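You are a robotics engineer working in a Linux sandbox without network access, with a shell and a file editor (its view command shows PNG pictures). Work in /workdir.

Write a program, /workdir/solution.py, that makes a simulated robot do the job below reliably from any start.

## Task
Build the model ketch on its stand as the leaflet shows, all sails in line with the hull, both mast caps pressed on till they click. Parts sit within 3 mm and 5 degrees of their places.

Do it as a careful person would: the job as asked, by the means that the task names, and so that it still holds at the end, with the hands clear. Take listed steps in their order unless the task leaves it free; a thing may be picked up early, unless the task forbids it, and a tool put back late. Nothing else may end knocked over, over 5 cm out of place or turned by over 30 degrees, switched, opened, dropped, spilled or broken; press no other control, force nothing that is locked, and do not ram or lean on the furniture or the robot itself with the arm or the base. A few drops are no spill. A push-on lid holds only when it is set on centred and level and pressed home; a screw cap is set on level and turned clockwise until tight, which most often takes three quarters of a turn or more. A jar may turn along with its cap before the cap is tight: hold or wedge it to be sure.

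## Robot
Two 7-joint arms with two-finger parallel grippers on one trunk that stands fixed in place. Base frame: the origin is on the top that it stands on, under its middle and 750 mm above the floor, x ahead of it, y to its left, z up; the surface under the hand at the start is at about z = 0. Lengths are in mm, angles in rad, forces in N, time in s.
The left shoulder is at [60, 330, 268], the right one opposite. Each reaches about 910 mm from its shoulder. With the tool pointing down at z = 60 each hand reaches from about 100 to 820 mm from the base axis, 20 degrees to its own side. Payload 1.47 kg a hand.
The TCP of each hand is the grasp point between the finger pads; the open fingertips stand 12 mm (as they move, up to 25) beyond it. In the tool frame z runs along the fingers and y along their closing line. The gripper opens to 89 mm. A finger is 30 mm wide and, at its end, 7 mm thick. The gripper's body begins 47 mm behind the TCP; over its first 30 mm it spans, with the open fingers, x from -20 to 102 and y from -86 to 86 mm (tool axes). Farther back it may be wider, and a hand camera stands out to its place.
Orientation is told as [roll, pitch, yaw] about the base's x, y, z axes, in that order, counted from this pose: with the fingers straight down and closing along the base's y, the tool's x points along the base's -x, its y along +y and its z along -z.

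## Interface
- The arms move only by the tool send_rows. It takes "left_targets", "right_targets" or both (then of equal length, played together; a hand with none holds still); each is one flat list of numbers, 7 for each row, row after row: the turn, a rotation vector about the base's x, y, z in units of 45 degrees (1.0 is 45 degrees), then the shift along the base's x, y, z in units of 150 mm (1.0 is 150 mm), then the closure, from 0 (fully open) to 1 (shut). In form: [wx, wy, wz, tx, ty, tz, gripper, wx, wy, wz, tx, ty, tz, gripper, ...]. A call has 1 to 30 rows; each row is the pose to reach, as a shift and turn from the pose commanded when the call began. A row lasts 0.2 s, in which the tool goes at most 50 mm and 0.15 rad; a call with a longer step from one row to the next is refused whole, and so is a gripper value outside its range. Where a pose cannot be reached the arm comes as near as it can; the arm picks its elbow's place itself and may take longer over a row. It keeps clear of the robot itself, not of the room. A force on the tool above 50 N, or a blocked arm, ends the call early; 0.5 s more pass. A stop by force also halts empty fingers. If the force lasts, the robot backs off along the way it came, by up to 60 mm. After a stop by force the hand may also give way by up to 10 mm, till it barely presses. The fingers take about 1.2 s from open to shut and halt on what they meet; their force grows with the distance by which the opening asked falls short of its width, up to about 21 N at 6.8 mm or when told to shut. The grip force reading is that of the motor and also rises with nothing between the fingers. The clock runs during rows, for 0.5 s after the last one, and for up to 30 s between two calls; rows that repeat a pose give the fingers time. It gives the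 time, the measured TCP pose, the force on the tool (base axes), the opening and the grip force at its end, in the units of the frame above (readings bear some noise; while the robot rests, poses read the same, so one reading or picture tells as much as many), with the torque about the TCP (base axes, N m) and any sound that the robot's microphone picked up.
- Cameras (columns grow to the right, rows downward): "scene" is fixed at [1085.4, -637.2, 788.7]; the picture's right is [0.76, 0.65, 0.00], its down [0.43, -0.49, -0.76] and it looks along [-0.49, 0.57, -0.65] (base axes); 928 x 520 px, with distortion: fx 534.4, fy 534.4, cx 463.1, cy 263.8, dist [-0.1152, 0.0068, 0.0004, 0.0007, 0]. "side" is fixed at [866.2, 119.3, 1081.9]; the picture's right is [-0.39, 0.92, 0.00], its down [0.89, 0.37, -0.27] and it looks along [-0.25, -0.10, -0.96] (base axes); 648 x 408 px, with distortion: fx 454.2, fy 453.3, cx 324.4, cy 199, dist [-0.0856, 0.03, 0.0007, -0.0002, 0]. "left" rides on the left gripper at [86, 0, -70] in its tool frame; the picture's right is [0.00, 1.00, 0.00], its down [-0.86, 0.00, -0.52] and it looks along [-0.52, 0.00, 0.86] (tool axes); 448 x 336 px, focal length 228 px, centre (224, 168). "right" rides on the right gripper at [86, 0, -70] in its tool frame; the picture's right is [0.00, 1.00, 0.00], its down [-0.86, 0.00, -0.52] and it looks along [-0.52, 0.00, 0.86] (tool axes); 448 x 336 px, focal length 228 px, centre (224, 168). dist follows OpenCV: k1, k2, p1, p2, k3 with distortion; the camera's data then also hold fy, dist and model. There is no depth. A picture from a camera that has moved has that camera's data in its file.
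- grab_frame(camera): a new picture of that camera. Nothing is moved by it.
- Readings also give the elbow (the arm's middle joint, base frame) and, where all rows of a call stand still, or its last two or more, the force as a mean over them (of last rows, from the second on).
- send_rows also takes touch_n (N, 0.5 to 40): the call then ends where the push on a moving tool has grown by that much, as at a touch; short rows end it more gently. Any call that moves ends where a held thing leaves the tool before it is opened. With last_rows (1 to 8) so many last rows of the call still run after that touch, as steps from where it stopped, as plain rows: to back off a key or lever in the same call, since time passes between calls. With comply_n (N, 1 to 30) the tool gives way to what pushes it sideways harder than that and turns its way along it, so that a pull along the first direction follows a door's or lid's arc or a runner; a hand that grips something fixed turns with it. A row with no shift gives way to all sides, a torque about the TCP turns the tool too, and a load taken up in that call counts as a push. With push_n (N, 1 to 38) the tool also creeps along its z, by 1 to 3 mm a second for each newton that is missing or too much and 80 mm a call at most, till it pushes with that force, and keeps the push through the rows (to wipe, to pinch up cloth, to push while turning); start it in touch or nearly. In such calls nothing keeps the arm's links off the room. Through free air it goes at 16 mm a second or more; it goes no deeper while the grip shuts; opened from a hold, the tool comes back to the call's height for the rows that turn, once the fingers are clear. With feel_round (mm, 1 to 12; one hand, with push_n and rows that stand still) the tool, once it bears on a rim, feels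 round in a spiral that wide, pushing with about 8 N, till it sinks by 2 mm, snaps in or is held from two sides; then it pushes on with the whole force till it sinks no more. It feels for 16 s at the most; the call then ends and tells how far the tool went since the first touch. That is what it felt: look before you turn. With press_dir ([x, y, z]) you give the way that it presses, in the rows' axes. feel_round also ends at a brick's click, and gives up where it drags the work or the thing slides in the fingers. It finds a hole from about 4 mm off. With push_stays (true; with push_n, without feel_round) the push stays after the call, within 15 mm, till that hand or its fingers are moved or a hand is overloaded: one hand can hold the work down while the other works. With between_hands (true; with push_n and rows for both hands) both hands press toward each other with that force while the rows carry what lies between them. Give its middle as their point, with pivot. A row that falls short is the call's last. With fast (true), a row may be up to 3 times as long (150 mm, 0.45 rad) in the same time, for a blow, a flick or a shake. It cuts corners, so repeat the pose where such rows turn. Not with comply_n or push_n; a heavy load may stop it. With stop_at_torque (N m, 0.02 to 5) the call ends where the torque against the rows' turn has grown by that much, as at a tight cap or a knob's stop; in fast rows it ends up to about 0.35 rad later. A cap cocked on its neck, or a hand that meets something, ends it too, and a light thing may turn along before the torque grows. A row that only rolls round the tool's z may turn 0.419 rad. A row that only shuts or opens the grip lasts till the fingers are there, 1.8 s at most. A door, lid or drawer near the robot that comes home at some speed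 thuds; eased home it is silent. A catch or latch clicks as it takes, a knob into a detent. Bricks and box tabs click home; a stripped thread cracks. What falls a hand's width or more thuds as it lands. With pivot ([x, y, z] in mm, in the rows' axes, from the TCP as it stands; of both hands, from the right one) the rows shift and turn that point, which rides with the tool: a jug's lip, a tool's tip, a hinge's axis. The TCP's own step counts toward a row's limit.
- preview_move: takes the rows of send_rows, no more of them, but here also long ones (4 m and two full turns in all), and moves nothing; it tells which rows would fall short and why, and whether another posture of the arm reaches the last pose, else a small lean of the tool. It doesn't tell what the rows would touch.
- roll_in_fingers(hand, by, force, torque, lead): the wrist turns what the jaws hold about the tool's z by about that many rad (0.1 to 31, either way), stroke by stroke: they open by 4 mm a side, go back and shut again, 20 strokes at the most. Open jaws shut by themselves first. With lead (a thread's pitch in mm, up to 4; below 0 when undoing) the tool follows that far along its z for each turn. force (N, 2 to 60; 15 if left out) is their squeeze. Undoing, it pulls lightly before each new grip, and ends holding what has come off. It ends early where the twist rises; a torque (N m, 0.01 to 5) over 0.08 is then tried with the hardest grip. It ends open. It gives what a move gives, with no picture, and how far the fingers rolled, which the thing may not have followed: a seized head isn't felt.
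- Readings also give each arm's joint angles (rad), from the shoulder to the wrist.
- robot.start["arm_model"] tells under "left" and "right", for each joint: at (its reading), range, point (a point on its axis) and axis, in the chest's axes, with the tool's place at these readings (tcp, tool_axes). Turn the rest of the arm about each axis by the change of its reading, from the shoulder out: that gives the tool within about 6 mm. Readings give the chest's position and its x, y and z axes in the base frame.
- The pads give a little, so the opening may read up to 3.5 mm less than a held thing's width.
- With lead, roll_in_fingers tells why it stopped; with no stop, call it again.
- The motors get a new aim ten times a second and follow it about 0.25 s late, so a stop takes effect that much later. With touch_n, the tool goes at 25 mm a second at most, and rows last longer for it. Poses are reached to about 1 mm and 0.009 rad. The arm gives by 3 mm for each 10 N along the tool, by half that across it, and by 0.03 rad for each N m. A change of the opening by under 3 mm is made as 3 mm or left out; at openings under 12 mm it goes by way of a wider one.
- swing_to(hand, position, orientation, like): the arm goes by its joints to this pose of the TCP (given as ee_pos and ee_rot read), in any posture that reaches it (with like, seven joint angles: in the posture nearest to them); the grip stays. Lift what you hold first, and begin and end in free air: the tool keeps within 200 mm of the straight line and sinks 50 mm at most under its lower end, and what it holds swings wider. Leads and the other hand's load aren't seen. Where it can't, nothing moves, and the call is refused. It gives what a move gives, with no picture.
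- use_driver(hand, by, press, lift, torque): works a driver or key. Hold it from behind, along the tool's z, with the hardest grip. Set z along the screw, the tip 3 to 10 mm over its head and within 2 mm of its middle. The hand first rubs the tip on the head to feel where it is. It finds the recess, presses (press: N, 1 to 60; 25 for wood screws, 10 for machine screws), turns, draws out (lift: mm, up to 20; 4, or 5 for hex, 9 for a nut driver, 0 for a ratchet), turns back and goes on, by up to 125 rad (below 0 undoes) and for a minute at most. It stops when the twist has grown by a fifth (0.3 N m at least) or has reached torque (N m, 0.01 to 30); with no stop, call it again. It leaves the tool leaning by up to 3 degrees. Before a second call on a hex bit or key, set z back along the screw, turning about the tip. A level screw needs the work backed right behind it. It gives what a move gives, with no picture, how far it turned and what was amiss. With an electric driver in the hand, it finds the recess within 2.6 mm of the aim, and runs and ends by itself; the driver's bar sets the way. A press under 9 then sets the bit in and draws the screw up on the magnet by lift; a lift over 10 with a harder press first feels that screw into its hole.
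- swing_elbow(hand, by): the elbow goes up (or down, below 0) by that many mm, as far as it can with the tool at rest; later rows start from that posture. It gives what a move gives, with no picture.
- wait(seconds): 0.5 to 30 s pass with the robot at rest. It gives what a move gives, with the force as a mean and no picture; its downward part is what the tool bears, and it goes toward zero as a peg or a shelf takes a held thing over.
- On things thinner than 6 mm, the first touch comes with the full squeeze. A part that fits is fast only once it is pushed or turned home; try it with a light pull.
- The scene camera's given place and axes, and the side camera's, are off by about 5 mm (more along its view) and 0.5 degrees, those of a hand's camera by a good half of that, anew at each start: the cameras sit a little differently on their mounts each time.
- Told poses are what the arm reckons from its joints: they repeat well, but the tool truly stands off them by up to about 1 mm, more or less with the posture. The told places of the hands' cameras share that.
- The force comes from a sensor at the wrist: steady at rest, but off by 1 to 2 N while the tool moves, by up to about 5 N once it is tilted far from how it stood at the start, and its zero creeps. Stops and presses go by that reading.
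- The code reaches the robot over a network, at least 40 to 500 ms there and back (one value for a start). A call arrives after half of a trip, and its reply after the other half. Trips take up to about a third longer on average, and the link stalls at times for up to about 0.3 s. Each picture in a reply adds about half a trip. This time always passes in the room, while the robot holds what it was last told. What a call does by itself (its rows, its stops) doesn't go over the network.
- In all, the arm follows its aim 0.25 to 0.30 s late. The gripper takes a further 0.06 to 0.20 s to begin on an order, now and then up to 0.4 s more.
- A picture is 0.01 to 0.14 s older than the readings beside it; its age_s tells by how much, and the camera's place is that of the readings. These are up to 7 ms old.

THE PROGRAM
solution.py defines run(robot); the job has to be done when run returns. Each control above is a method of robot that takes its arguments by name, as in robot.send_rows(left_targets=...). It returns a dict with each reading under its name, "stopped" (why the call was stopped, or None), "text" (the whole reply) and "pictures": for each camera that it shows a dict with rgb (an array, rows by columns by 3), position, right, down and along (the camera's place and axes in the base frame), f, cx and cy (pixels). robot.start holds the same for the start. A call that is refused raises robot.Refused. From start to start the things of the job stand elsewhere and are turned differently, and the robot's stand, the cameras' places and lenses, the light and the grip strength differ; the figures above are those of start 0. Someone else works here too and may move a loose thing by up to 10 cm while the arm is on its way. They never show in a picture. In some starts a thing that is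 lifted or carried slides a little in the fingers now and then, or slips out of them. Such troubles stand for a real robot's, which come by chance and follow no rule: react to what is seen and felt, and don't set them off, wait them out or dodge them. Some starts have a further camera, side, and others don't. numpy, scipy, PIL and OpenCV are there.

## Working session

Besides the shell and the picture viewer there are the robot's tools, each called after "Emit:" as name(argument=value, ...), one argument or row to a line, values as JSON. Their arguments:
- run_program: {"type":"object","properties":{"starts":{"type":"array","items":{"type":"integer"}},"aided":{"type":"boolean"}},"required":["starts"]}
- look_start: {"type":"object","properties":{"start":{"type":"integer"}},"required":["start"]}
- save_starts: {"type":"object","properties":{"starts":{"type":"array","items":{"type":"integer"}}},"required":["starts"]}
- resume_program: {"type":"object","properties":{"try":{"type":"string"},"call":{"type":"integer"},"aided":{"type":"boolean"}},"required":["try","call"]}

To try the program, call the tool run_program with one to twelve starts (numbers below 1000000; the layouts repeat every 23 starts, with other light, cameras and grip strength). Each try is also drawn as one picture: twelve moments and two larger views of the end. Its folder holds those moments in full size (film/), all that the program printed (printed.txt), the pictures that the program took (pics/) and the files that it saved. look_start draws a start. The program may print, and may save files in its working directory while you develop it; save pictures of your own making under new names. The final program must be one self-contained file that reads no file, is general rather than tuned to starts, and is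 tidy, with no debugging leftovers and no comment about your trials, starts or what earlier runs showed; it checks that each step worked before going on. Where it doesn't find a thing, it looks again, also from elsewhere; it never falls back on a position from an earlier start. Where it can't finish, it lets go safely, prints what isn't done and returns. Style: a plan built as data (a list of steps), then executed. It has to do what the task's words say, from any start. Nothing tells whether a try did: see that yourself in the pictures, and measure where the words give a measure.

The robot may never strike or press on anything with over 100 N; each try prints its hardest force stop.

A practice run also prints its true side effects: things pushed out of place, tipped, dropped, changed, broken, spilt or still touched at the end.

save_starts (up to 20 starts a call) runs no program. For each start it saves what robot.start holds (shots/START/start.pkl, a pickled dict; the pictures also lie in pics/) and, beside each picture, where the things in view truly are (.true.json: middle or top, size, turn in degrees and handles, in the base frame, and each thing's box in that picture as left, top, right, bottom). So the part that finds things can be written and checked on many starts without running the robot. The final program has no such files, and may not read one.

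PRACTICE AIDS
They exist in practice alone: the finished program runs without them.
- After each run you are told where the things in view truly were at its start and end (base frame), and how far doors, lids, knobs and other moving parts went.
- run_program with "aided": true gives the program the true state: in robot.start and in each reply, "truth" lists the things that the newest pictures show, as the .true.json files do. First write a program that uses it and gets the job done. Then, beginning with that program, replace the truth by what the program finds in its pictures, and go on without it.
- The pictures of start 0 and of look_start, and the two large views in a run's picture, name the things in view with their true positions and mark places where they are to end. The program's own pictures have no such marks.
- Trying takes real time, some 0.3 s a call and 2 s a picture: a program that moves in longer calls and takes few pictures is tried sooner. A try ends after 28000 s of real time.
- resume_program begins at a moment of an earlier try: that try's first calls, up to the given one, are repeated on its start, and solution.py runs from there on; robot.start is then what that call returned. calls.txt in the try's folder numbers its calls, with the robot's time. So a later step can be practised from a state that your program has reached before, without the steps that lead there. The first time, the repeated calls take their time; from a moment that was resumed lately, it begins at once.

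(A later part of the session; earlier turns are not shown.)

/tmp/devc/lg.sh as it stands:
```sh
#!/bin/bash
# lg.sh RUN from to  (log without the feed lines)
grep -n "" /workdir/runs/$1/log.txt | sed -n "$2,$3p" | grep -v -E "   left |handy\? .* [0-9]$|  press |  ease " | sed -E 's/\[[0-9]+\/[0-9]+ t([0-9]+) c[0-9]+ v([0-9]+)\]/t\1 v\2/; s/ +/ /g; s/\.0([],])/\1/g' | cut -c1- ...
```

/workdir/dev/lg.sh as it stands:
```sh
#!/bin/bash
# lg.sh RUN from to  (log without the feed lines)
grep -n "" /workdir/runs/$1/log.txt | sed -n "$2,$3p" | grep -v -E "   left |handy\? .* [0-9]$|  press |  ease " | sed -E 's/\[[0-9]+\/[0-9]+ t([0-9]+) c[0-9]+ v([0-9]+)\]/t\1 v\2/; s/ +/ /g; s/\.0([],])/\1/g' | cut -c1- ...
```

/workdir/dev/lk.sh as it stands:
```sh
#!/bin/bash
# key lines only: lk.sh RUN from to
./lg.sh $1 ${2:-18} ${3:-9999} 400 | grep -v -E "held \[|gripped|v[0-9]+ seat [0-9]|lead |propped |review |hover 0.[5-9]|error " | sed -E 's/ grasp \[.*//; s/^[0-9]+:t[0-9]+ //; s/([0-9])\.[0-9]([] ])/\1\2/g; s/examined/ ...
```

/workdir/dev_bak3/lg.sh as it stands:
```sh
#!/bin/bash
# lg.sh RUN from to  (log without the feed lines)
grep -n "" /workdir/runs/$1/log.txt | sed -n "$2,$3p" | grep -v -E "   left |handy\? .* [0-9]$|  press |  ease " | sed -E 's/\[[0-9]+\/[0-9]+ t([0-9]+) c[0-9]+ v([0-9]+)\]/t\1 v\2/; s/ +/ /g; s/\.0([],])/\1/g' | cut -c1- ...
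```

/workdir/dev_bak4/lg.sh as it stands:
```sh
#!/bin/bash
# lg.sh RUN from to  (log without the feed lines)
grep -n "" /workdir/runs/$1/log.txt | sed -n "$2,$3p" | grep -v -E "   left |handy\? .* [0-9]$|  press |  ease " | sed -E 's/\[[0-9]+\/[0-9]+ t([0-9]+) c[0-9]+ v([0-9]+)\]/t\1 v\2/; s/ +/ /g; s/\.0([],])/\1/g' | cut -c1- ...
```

```bash
cd /workdir/dev; wc -l p*_*.py; ./lk.sh 037_start71 | tail -40 | cut -c1-220
```

```text
   251 p1_core.py
   222 p2_parts.py
   176 p3_view.py
   111 p4_fit.py
   155 p5_arm.py
   389 p6_plan.py
   389 p7_find.py
   413 p8_job.py
   518 p9_do.py
  2624 total
v350 reach in left 5 tilt 65
v350 shove main cap by [64. 64. 0.] at [463 280. 7] hd -120 tilt 89 TRUE [501, -263, 205] -179 1
v350 STOPPED stopped in row 2 (left hand): the arm was blocked; the commanded pose is now the measured 
v353 search main cap 3 perch 0 [0.43, 0.12, 0.11, -0.03, -0.04, -0.09]
v355 ex main cap ground 2 0.54 (0.58) at [463 280 7] hd -119 tilt 89 TRUE [501, -263, 205] -179 1
v355 handy? main cap None
v355 reach in left 5 tilt 65
v355 shove main cap by [64. 64. 0.] at [463 280 7] hd -119 tilt 89 TRUE [501, -263, 205] -179 1
v355 STOPPED stopped in row 2 (left hand): the arm was blocked; the commanded pose is now the measured 
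v358 search main cap 3 perch 0 [0.38, -0.15, -0.19, -0.22, -0.24, -0.25]
v360 ex main cap ground 2 0.56 (0.60) at [463 280 8. ] hd -122 tilt 89 TRUE [501, -263, 205] -179 1
v360 handy? main cap None
v360 reach in left 5 tilt 65
v360 shove main cap by [ 0. 60. 0.] at [463 280 8. ] hd -122 tilt 89 TRUE [501, -263, 205] -179 1
v365 search main cap 3 perch 0 [0.42, 0.01, -0.06, -0.09, -0.09, -0.14]
v367 ex main cap ground 2 0.57 (0.61) at [463 280 8. ] hd -120 tilt 90 TRUE [501, -263, 205] -179 1
v367 SETBACK no grasp serves for the main cap
v371 ex main cap ground 2 0.57 (0.61) at [463 280 7] hd -121 tilt 90 TRUE [501, -263, 205] -179 1
v371 handy? main cap None
v371 reach in left 7 tilt 65
v371 shove main cap by [-46. 111. 0.] at [463 280 7] hd -121 tilt 90 TRUE [501, -263, 205] -179 1
v373 search main cap 2 perch 0 [0.45, -0.08, -0.15, -0.15, -0.15, -0.34]
v375 ex main cap ground 2 0.56 (0.61) at [463 280 7] hd -120 tilt 90 TRUE [501, -263, 205] -179 1
v375 handy? main cap None
v375 reach in left 7 tilt 65
v375 shove main cap by [-34. 83. 0.] at [463 280 7] hd -120 tilt 90 TRUE [501, -263, 205] -179 1
v378 search main cap 3 perch 0 [0.35, -0.14, -0.15, -0.19, -0.2, -0.23]
v380 ex main cap ground 2 0.56 (0.60) at [463 280 7] hd -121 tilt 89 TRUE [501, -263, 205] -179 1
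v380 handy? main cap None
v380 reach in left 7 tilt 65
v380 shove main cap by [-34. 83. 0.] at [463 280 7] hd -121 tilt 89 TRUE [501, -263, 205] -179 1
v383 search main cap 3 perch 0 [0.41, -0.02, -0.06, -0.15, -0.19, -0]
v385 ex main cap ground 2 0.56 (0.60) at [463 279 8. ] hd -121 tilt 89 TRUE [501, -263, 205] -179 1
v385 handy? main cap None
v385 reach in left 7 tilt 65
v385 shove main cap by [-34. 83. 0.] at [463 279 8. ] hd -121 tilt 89 TRUE [501, -263, 205] -179 1
v391 search main cap 4 perch 0 [0.4, -0.06, -0.1, -0.16, -0.19, -0]
v393 ex main cap ground 2 0.55 (0.59) at [463 280 7] hd -119 tilt 90 TRUE [501, -263, 205] -179 1
v393 SETBACK no grasp serves for the main cap
v395 END rss 479 MB
```

```bash
cd /workdir/dev; cat p8_job.py
```

```text
# ---------------------------------------------------------------- the plan

@dataclass
class Step:
    """What is to be done with a part; for a fit, also what it goes onto and where on that."""
    action: str
    part: str
    parent: str = None
    seat: tuple = None


PLAN = [
    Step("fit", "red hull", "stand", (0, 0, 29.5)),
    Step("fit", "blue hull", "red hull", (0, 0, 46.8)),
    Step("fit", "rudder", "blue hull", (-143, 0, -2)),
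    Step("fit", "bowsprit", "blue hull", (120, 0, 4.2)),
    Step("fit", "cask", "blue hull", (-29, 0, 0)),
    Step("fit", "hatch", "blue hull", (76, 0, 0)),
    Step("fit", "dinghy", "blue hull", (13, 0, 0)),
    Step("fit", "cabin", "blue hull", (-62, 0, 0)),
    Step("fit", "lifebuoy", "cabin", (0, 0, 19.4)),
    Step("fit", "short mast", "blue hull", (-95, 0, 0)),
    Step("fit", "long mast", "blue hull", (50, 0, 0)),
    Step("fit", "small sail", "short mast", (0, 0, 24)),
    Step("fit", "large sail", "long mast", (0, 0, 24)),
    Step("fit", "topsail", "long mast", (0, 0, 118)),
    Step("fit", "foresail", "blue hull", (103, 0, 0)),
    Step("fit", "mizzen cap", "short mast", (0, 0, 108)),
    Step("press", "mizzen cap"),
    Step("fit", "main cap", "long mast", (0, 0, 184)),
    Step("press", "main cap"),
    *[Step("check", name) for name in ("rudder", "bowsprit", "cask", "hatch", "dinghy", "cabin", "lifebuoy", "foresail")],
    Step("trim", "small sail"),
    Step("trim", "topsail"),
    Step("trim", "large sail"),
]
TRIES = 7


# ---------------------------------------------------------------- the workplace: what is where, moving and looking

HOME_HEIGHT = 340.0
SURVEY = ((-330, 40), (-350, -150), (-120, -170), (-100, 20), (130, 20), (130, -170), (370, -150), (350, 40))
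SEEN = 0.25  # the likeness from which a part counts as seen


@dataclass(eq=False)
class Part(Body):
    kind: Kind = None
    parent: Body = None
    seat: np.ndarray = None
    support: str = "ground"  # or "holder" or "seat"; None while it is held, or it is not known where it fell
    perch: float = 0.0  # how far above the board the top is that it lies on, if that is the stand's or a hull's
    tumbled: bool = False  # whether it may lie any way up
    handy: bool = False  # whether it lies so that one move will take it to its seat
    built: bool = False
    clicks: int = 0  # how many had been heard when it was last taken
    misses: list = field(default_factory=list)  # tool poses with which it could not be taken


def swivelled(pose, degrees):
    return [pose @ turn(EZ, a) for a in degrees]


def middle_of(body):
    return apply(body.pose, body.shape.middle)


class Workplace:
    def __init__(self, robot):
        self.robot = robot
        self.arms = [Arm(robot, side) for side in ("left", "right")]
        self.greys = {arm.side: np.array([4.8, 0.05, 0.12]) for arm in self.arms}
        self.stand, self.board, self.holders, self.leaflet = (
            Body(None, shape, name) for shape, name in
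            ((STAND, "stand"), (BOARD, "board"), (HOLDERS, "holders"), (LEAFLET, "leaflet")))
        self.parts = {}
        for step in PLAN:
            if step.action == "fit":
                kind = KINDS[step.part]
                self.parts[step.part] = Part(None, kind.shape, step.part, kind=kind, seat=shift(*step.seat),
                                             parent=self.parts.get(step.parent, self.stand))

    def other(self, arm):
        return self.arms[arm is self.arms[0]]

    def clicks(self):
        return sum(arm.clicks for arm in self.arms)

    def bodies(self, *but):
        """All that stands in a known place."""
        known = [self.stand, self.holders, self.leaflet, *[part for part in self.parts.values() if part.support]]
        return [body for body in known if body.pose is not None and body not in but]

    def screens(self, part, *but):
        """What may hide a part. For a broad one that has fallen, also the long straight rims that could pass for its edges."""
        rims = [Body(self.board.pose, BOARD_RIM), Body(self.leaflet.pose, LEAFLET_RIM)]
        return self.bodies(part, *but) + rims * (part.tumbled and part.kind.broad)

    def room(self, arm, bodies=None):
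        """What an arm has to keep clear of, once the other one is at home."""
        return Room(self.board.pose, [*(self.bodies() if bodies is None else bodies), Body(self.home(self.other(arm)), PALM)])

    def goal(self, part):
        """Where a part belongs. On a mast it follows the mast's lean, but stays in line with the hull."""
        parent = part.parent
        if parent is not self.stand and not parent.built:
            return self.goal(parent) @ part.seat
        pose = parent.pose
        if parent is not self.stand and parent.kind.symmetry == ROUND:
            keel = parent.parent.pose
            pose = shift(*pose[:3, 3] - keel[:3, 3]) @ about(keel[:3, 3], align(keel[:3, 2], pose[:3, 2])) @ keel
        return pose @ part.seat

    def level(self, body):
        """The height at which the stand, or a part on it, belongs."""
        return BOARD_HEIGHT if body is self.stand else self.level(body.parent) + body.seat[2, 3]

    def riders(self, body):
        built = [part for part in self.parts.values() if part.built and part.parent is body]
        return built + [rider for part in built for rider in self.riders(part)]

    def hulls(self, *but):
        """The hulls that are on the stand, the lower one first."""
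        return [part for part in self.parts.values() if part.shape in (RED_HULL, BLUE_HULL) and part.support == "seat" and part not in but]

    @staticmethod
    def home(arm):
        side = np.sign(arm.shoulder[1])
        return shift(390, (340 if arm.held else 420) * side, HOME_HEIGHT) @ turn(EZ, 90 * side) @ TOOL_DOWN

    def away(self, arm):
        return gap(arm.pose, self.home(arm))[0] > 20

    def move(self, arm, goal, opening=None):
        """Brings a hand to a pose, once the other one is at home."""
        other = self.other(arm)
        if self.away(other):
            self.travel(other, self.home(other))
        self.travel(arm, goal, opening)

    def travel(self, arm, goal, opening=None):
        """Brings a hand to a pose by a free way. The fingers take their new opening where nothing is between or beside them."""
        other = self.other(arm)
        load = [Body(other.pose @ other.held.pose, other.held.shape)] if other.held else []
        room = Room(self.board.pose, self.bodies() + hand_bodies(other.pose, other.opening) + load)
        if opening is not None and abs(opening - arm.opening) > 2:
            widths = np.linspace(arm.opening, opening, 8)
            roomy = (pose for pose in (arm.pose, goal) if min(room.hand_clearance(pose, width) for width in widths) > 3)
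            self.travel(arm, next(roomy, self.home(arm)))
            arm.grip(opening)
        if max(gap(arm.pose, goal)) < 0.5:
            return
        for poses in route(arm, goal, room):
            stopped = arm.travel(poses[1:-1:2] + poses[-1:])
            if stopped:
                raise Setback(f"stopped on the way: {stopped}")
        if gap(arm.pose, goal)[0] > 3 and (arm.follow([goal]) or gap(arm.pose, goal)[0] > 3):
            raise NoWay("the arm falls short")

    def look(self, arm):
        view = arm.look()
        view.balance(self.board.pose, self.bodies(), self.greys[arm.side])
        self.greys[arm.side] = view.grey
        return view

    def look_at(self, body, distance, earlier=(), arms=None, opening=80):
        """Takes a picture of a body from a free place with a clear view, away from the earlier views."""
        target, blockers, found = middle_of(body), self.bodies(body), []
        sample = apply(body.pose, body.shape.skin[0][::max(1, len(body.shape.skin[0]) // 40)])
        for arm in arms or self.arms:
            poses, costs = viewpoints(arm, target, distance, [view.pose[:3, 3] for view in earlier])
            costs += self.away(self.other(arm)) + np.linalg.norm(target - arm.shoulder) / 100
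            room, best = self.room(arm), np.inf
            for k in np.argsort(costs):
                if costs[k] >= best:
                    break
                if (all(room.hand_clearance(poses[k], width) >= 12 for width in (FULL_OPENING, 20))
                        and room.arm_clearance(arm.shoulder, poses[k:k + 1]) > 10):
                    cost = costs[k] + 8 * obscured((poses[k] @ arm.mount.pose)[:3, 3], sample, blockers).mean()
                    found.append((cost, arm, poses[k]))
                    best = min(best, cost + 1)
        for _, arm, pose in sorted(found, key=first)[:6]:
            with suppress(NoWay):
                self.move(arm, pose, opening)
                return self.look(arm)
        raise Setback(f"no view of the {body.name}")

    def inspect(self, body, count=2, views=(), arms=None):
        """Close views of a body: the given ones and new ones, up to a count."""
        views = list(views)
        while len(views) < count:
            views.append(self.look_at(body, 135 + 0.8 * body.shape.radius, views, arms))
        return views

    def survey(self, centre, reach, distance, views=()):
        """Views that together show the table round a centre: the given ones, and new ones for what they lack."""
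        views, spots = list(views), apply(centre, grid((*reach, 0), 30))
        spots = spots[~obscured(centre[:3, 3] + 5000 * EZ, spots, self.bodies())]
        for k in itertools.count():
            if not len(spots):
                return views
            if k == len(views):
                crowd = (np.linalg.norm(spots[:, None] - spots, axis=2) < 0.45 * distance).sum(1)
                spot = spots[crowd.argmax()]
                spots = spots[np.linalg.norm(spots - spot, axis=1) > 50]
                views.append(self.look_at(Body(shift(*spot), CAP, "table"), distance))
            spots = spots[~views[k].shows(spots, 1.6 * distance, self.bodies())]

    # ---- getting ready

    def get_ready(self):
        """Finds the tray and the leaflet, calibrates the hands' cameras and finds the loose parts."""
        for arm in self.arms:
            arm.follow([shift(z=max(0, HOME_HEIGHT - arm.pose[2, 3])) @ arm.pose])
            arm.travel(leg(arm.shoulder, arm.pose, self.home(arm), arm.wind)[0][::-2][::-1])
        picture = self.robot.grab_frame(camera="scene")["pictures"]["scene"]
        overview = View(picture, Body(camera_pose(picture)))
        self.set_board(find_tray(overview))
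        self.stand.pose = self.board.pose
        self.leaflet.pose = find_leaflet([overview], self.board.pose)
        views = [self.look_at(Body(self.board.pose @ shift(*spot), CAP, "tray"), 330, opening=opening)
                 for spot, opening in zip(SURVEY, itertools.cycle((30, 55, FULL_OPENING, 70)))]
        for arm in self.arms:
            self.fit_fingers(arm, [arm.first_view, *views])
        tray = Body(self.board.pose, TRAY)
        track(tray, views, (), (5, 5, 1, 0.1, 0.1, 1), (25, 25, 0), [(0, 0, a) for a in (-1, 0, 1)])
        self.set_board(tray.pose)
        self.stand.pose = self.board.pose
        self.find_stand(views)
        views += self.calibrate(views)
        fit([(view, self.board) for view in views], {self.board: (2, 2, 0.3, 0, 0, 0.3)}, self.bodies(), (3, 2, 2))
        self.set_board(self.board.pose)
        note(f"board from stand {(inv(self.stand.pose) @ self.board.pose)[:2, 3].round(1)} {heading(inv(self.stand.pose) @ self.board.pose):.2f}")
        fit([(overview, self.board), (overview, self.stand)], {overview.mount: (8, 8, 8, 0.7, 0.7, 0.7)}, (), (10, 8, 6, 4, 3, 2))
        self.leaflet.pose = find_leaflet([overview], self.board.pose)
        track(self.leaflet, views, self.bodies(self.leaflet), (4, 4, 0.5, 0.2, 1, 1), (14, 14, 0), [(0, 0, a) for a in range(-2, 3)])
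        self.find_parts(views)

    def set_board(self, pose):
        """Takes the board to lie flat on the table at a pose, with the parts that come in holders in them."""
        self.board.pose = self.holders.pose = flat(pose, BOARD_HEIGHT)
        for part in self.parts.values():
            if part.kind.holder is not None:
                part.pose, part.support = self.board.pose @ part.kind.holder, "holder"

    @staticmethod
    def fit_fingers(arm, views):
        """Corrects the camera's place on the hand by where it sees the fingers."""
        terms = [(view, finger) for view in views if view.side == arm.side for finger in fingers_of(view)]
        for reach, step, blur in ((8, 1.0, 1.5), (1.6, 0.4, 0)):
            shifts = grid([reach] * 3, step)
            arm.mount.pose = shift(*-shifts[agreement(terms, (), shifts, blur).argmax()]) @ arm.mount.pose
        fit(terms, {arm.mount: (2, 2, 2, 0.3, 0.3, 0.3)}, reaches=(3, 2, 2))

    def calibrate(self, earlier):
        """Fits each camera's mount from views all round the stand, and brings both arms to agree on where that is."""
        stands, taken = [], []
        for arm in self.arms:
            taken += self.inspect(self.stand, 4, arms=[arm])
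            views = [view for view in [arm.first_view, *earlier, *taken] if view.side == arm.side]
            stand = Body(self.stand.pose, STAND)
            terms = [(view, body) for view in views for body in [stand, *fingers_of(view)]]
            fit(terms, {stand: (2, 2, 1, 0.1, 0.1, 0.5), arm.mount: (1, 1, 1, 0.35, 0.35, 0.35)}, self.bodies(self.stand), (5, 4, 3, 2, 2))
            stands.append(stand.pose)
        self.stand.pose = flat(between(*stands, 0.5), BOARD_HEIGHT)
        for arm, stand in zip(self.arms, stands):
            arm.offset = (self.stand.pose - stand)[:3, 3]
            arm.pose = arm.aim = shift(*arm.offset) @ arm.pose
            note(f"offset {arm.offset.round(1)}")
        return taken

    # ---- finding parts

    def find_parts(self, views):
        """Finds the loose parts: the hulls first, then the small ones, each where it is likeliest."""
        centre, reach = self.board.pose @ shift(0, -80), (480, 170)
        views = self.survey(centre, reach, 330, views)
        for large in (True, False):
            missing = [part for part in self.parts.values() if part.pose is None and part.kind.large == large]
            offers = [(score, kind, pose) for kind in dict.fromkeys(part.kind for part in missing)
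                      for score, pose in candidates(kind, False, views, self.bodies(), self.board.pose, centre, np.add(reach, 50))]
            for score, kind, pose in sorted(offers, key=first, reverse=True):
                part = next((part for part in missing if part.kind is kind and part.pose is None), None)
                clear = all(other.shape.distance(apply(inv(other.pose) @ pose, kind.shape.skin[0])) > -3 for other in self.bodies())
                if part and clear and score > SEEN:
                    part.pose = pose
                    note(f"found {part.name} {score:.2f}", part)
        for part in self.parts.values():
            if part.pose is None:
                self.search(part)

    def locate(self, part):
        """Looks closely at a part and fits it; searches for it if it is not plainly where it was."""
        score = -np.inf if part.pose is None or part.support is None else self.examine(part)
        if score < (part.kind.sure if part.support == "ground" else max(SEEN, part.kind.least)):
            self.search(part, score)

    def search(self, part, score=-np.inf):
        """Looks for a part: in its holder or its seat if it was last near these, round that place, and then everywhere.

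        score: its likeness where it is believed to be. The longer the search, the less of a likeness will do,
        but a part that the fingers have missed twice is looked for everywhere unless it is plainly seen.
        """
        tray, kind = self.board.pose, part.kind
        found = [(score if part.support == "ground" else -np.inf, replace(part))]
        rounds = [(tray @ shift(0, -40), (540, 210), distance, [], share) for distance, share in ((330, 0.7), (220, 0.6))]
        part.tumbled, part.support, part.handy = part.tumbled or part.support != "ground", None, False
        if part.pose is not None:
            last = middle_of(part)
            for support, pose in (("seat", self.goal(part)), ("holder", None if kind.holder is None else tray @ kind.holder)):
                guess = replace(part, pose=pose, support=support)
                if pose is not None and np.linalg.norm((middle_of(guess) - last)[:2]) < 40 and self.examine(guess) > 0.83 * kind.sure:
                    part.pose, part.support = guess.pose, support
                    return
            pile = [self.stand, *self.hulls()]
            tops = [(under[-1].pose @ shift(z=under[-1].shape.solids[0].corners[:, 2].max() + 1), (140, 30), 200, under, 0.9)
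                    for under in (pile, pile[:1])[:len(pile)]]
            by_stand = np.abs(apply(inv(self.stand.pose), last)[:2] / (220, 100)).max() < 1
            wider = [*tops, rounds[0]] if by_stand else [rounds[0], *tops]
            rounds = [(shift(*last[:2], BOARD_HEIGHT), (150, 150), 300, [], 0.8), *wider, rounds[1]]
        for centre, reach, distance, under, share in rounds:
            views, perch = self.survey(centre, reach, distance), centre[2, 3] - 1 - BOARD_HEIGHT if under else 0.0
            offers = candidates(kind, part.tumbled, views, self.screens(part, *under), shift(z=perch) @ tray, centre, np.add(reach, 30))
            note(f"  search {part.name} {len(views)} views perch {perch:.0f} {[round(float(score), 2) for score, _ in offers]}")
            for score, pose in offers[:3]:
                if score > (0.2 if under else 0.1) and max(found, key=first)[0] < kind.sure:
                    guess = replace(part, pose=pose, support="ground", perch=perch)
                    found.append((self.examine(guess), guess))
            score, guess = max(found, key=first)
            if score > kind.sure * (share if len(part.misses) < 2 or share < 0.7 else 1):
                part.pose, part.support, part.perch = guess.pose, "ground", guess.perch
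                return
            part.tumbled = True
        raise Setback(f"the {part.name} is nowhere to be seen")

    def examine(self, part, views=()):
        """Fits a part in close views, near where it is believed to be. Gives its likeness."""
        views = self.inspect(part, 2, views)
        if part.support == "holder" and part.kind.swivels:
            seek(part, views, self.bodies(part), swivelled(part.pose, range(0, 360, 3)), (5, 5, 0), RESTING)
        elif part.support == "holder":
            track(part, views, self.bodies(part), RESTING, (6, 6, 0), [(0, 0, a) for a in range(-32, 33, 4)])
        elif part.support == "seat":
            self.fit_seat(part, views)
            self.fit_seated(part, views)
        else:
            believed, floor = part.pose, shift(z=part.perch) @ self.board.pose
            while lead_of_best(part, believed, views, self.screens(part), floor) < 0.05 and len(views) < 5:
                views = self.inspect(part, len(views) + 1, views)
        score = likeness(part, views, self.screens(part))
        note(f"  examined {part.name} {part.support} {len(views)} views {score:.2f} ({agreement([(v, part) for v in views], self.bodies(part))[0]:.2f})", part)
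        return score

    def displace(self, body, pose):
        """Gives a body a new pose; all that is built on it goes along."""
        for rider in self.riders(body):
            rider.pose = pose @ inv(body.pose) @ rider.pose
        body.pose = pose

    def fit_seat(self, part, views):
        """Fits what a part goes onto, a mast with the sleeves on it. Tells whether the newest view shows that it has moved."""
        parent, before = part.parent, part.parent.pose
        sails = [sail for sail in {*self.parts.values(), part} if sail.parent is parent and sail.support == "seat" and sail.kind.swivels]
        sleeves = [Solid((sail.shape.solids[0].corners + sail.seat[:3, 3]).reshape(2, -1, 3)) for sail in sails]
        sheets = [Body(sail.pose, Shape(*sail.shape.solids[1:])) for sail in sails]
        twin = Body(before, Shape(*parent.shape.solids, *sleeves) if sails else parent.shape, pivot=parent.pivot)
        blockers = self.bodies(parent, *sails) + sheets + [arm.held for arm in self.arms if arm.held]
        if sum(view.support(twin, STILL, blockers, 0)[1] for view in views) < 60:
            return False
        if parent.pivot:
            spread, reach = (0.7, 0.7, 0.7, 1, 1, 0), (0, 0, 0)
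            turns = [(a, b, 0) for a in range(-2, 3) for b in range(-2, 3)]
        else:
            spread, reach, turns = (1, 1, 0.3, 0.4, 0.1, 0.3), (8, 8, 0), [(0, 0, a) for a in range(-3, 4)]
            twin.pose = flat(before, self.level(parent))
        score, pose = track(twin, views, blockers, spread, reach, turns), twin.pose
        newest = agreement([(views[-1], twin)], blockers)[0]
        alone = track(twin, views[-1:], blockers, spread, reach, turns) if len(views) > 1 else 0
        moved = alone > max(0.35, newest + 0.15) and np.linalg.norm(apply(twin.pose, part.seat[:3, 3]) - apply(pose, part.seat[:3, 3])) > 2
        if moved or score > (0.2 if parent.pivot else 0.3):
            self.displace(parent, twin.pose if moved else pose)
        elif not parent.pivot:
            raise Setback(f"the {parent.name} is not where it was")
        note(f"    seat {score:.2f} {newest:.2f} {alone:.2f} {'MOVED' * int(moved)} moved {(apply(parent.pose, part.seat[:3, 3]) - apply(before, part.seat[:3, 3])).round(1)} {np.degrees(rotvec(parent.pose @ inv(before))).round(1)}")
        return moved

    def find_stand(self, views=()):
        """Looks whether the stand has been pushed, by the uppermost hull on it. All that is built has then gone along."""
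        top = [self.stand, *self.hulls()][-1]
        views = self.inspect(top, 2, views, [arm for arm in self.arms if not arm.held])
        twin = Body(flat(top.pose, self.level(top)), top.shape)
        turns = [(0, 0, a) for a in np.arange(-30, 31, 1.5)]
        score = track(twin, views, self.bodies(top), (2, 2, 0.3, 0, 0, 0.5), (110, 110, 0), turns)
        note(f"  review {top.name} {score:.2f} {np.round(gap(twin.pose, top.pose), 1)}")
        if score > 0.3:
            self.displace(self.stand, flat(twin.pose, BOARD_HEIGHT))
            self.displace(top, twin.pose)
        elif top is not self.stand and not top.built:
            top.support = None
            self.find_stand()

    def fit_seated(self, part, views):
        """Fits a part that was let go in its seat, from where it belongs and from where it was let go."""
        goal = self.goal(part)
        like = min(goal @ likes_of(part.kind), key=lambda pose: gap(pose, part.pose)[1])
        turns = [(0, 0, a) for a in range(-30, 31, 2)] if part.kind.swivels else [(0, 0, 0), *np.r_[np.eye(3), -np.eye(3)] * 3]
        found = []
        for part.pose, doubt in ((like, 0), (part.pose, 0.02)):
            found.append((track(part, views, self.bodies(part), (1, 1, 1, 1.5, 1.5, 2), (4, 4, 4), turns) - doubt, part.pose))
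        part.pose = max(found, key=first)[1]
```

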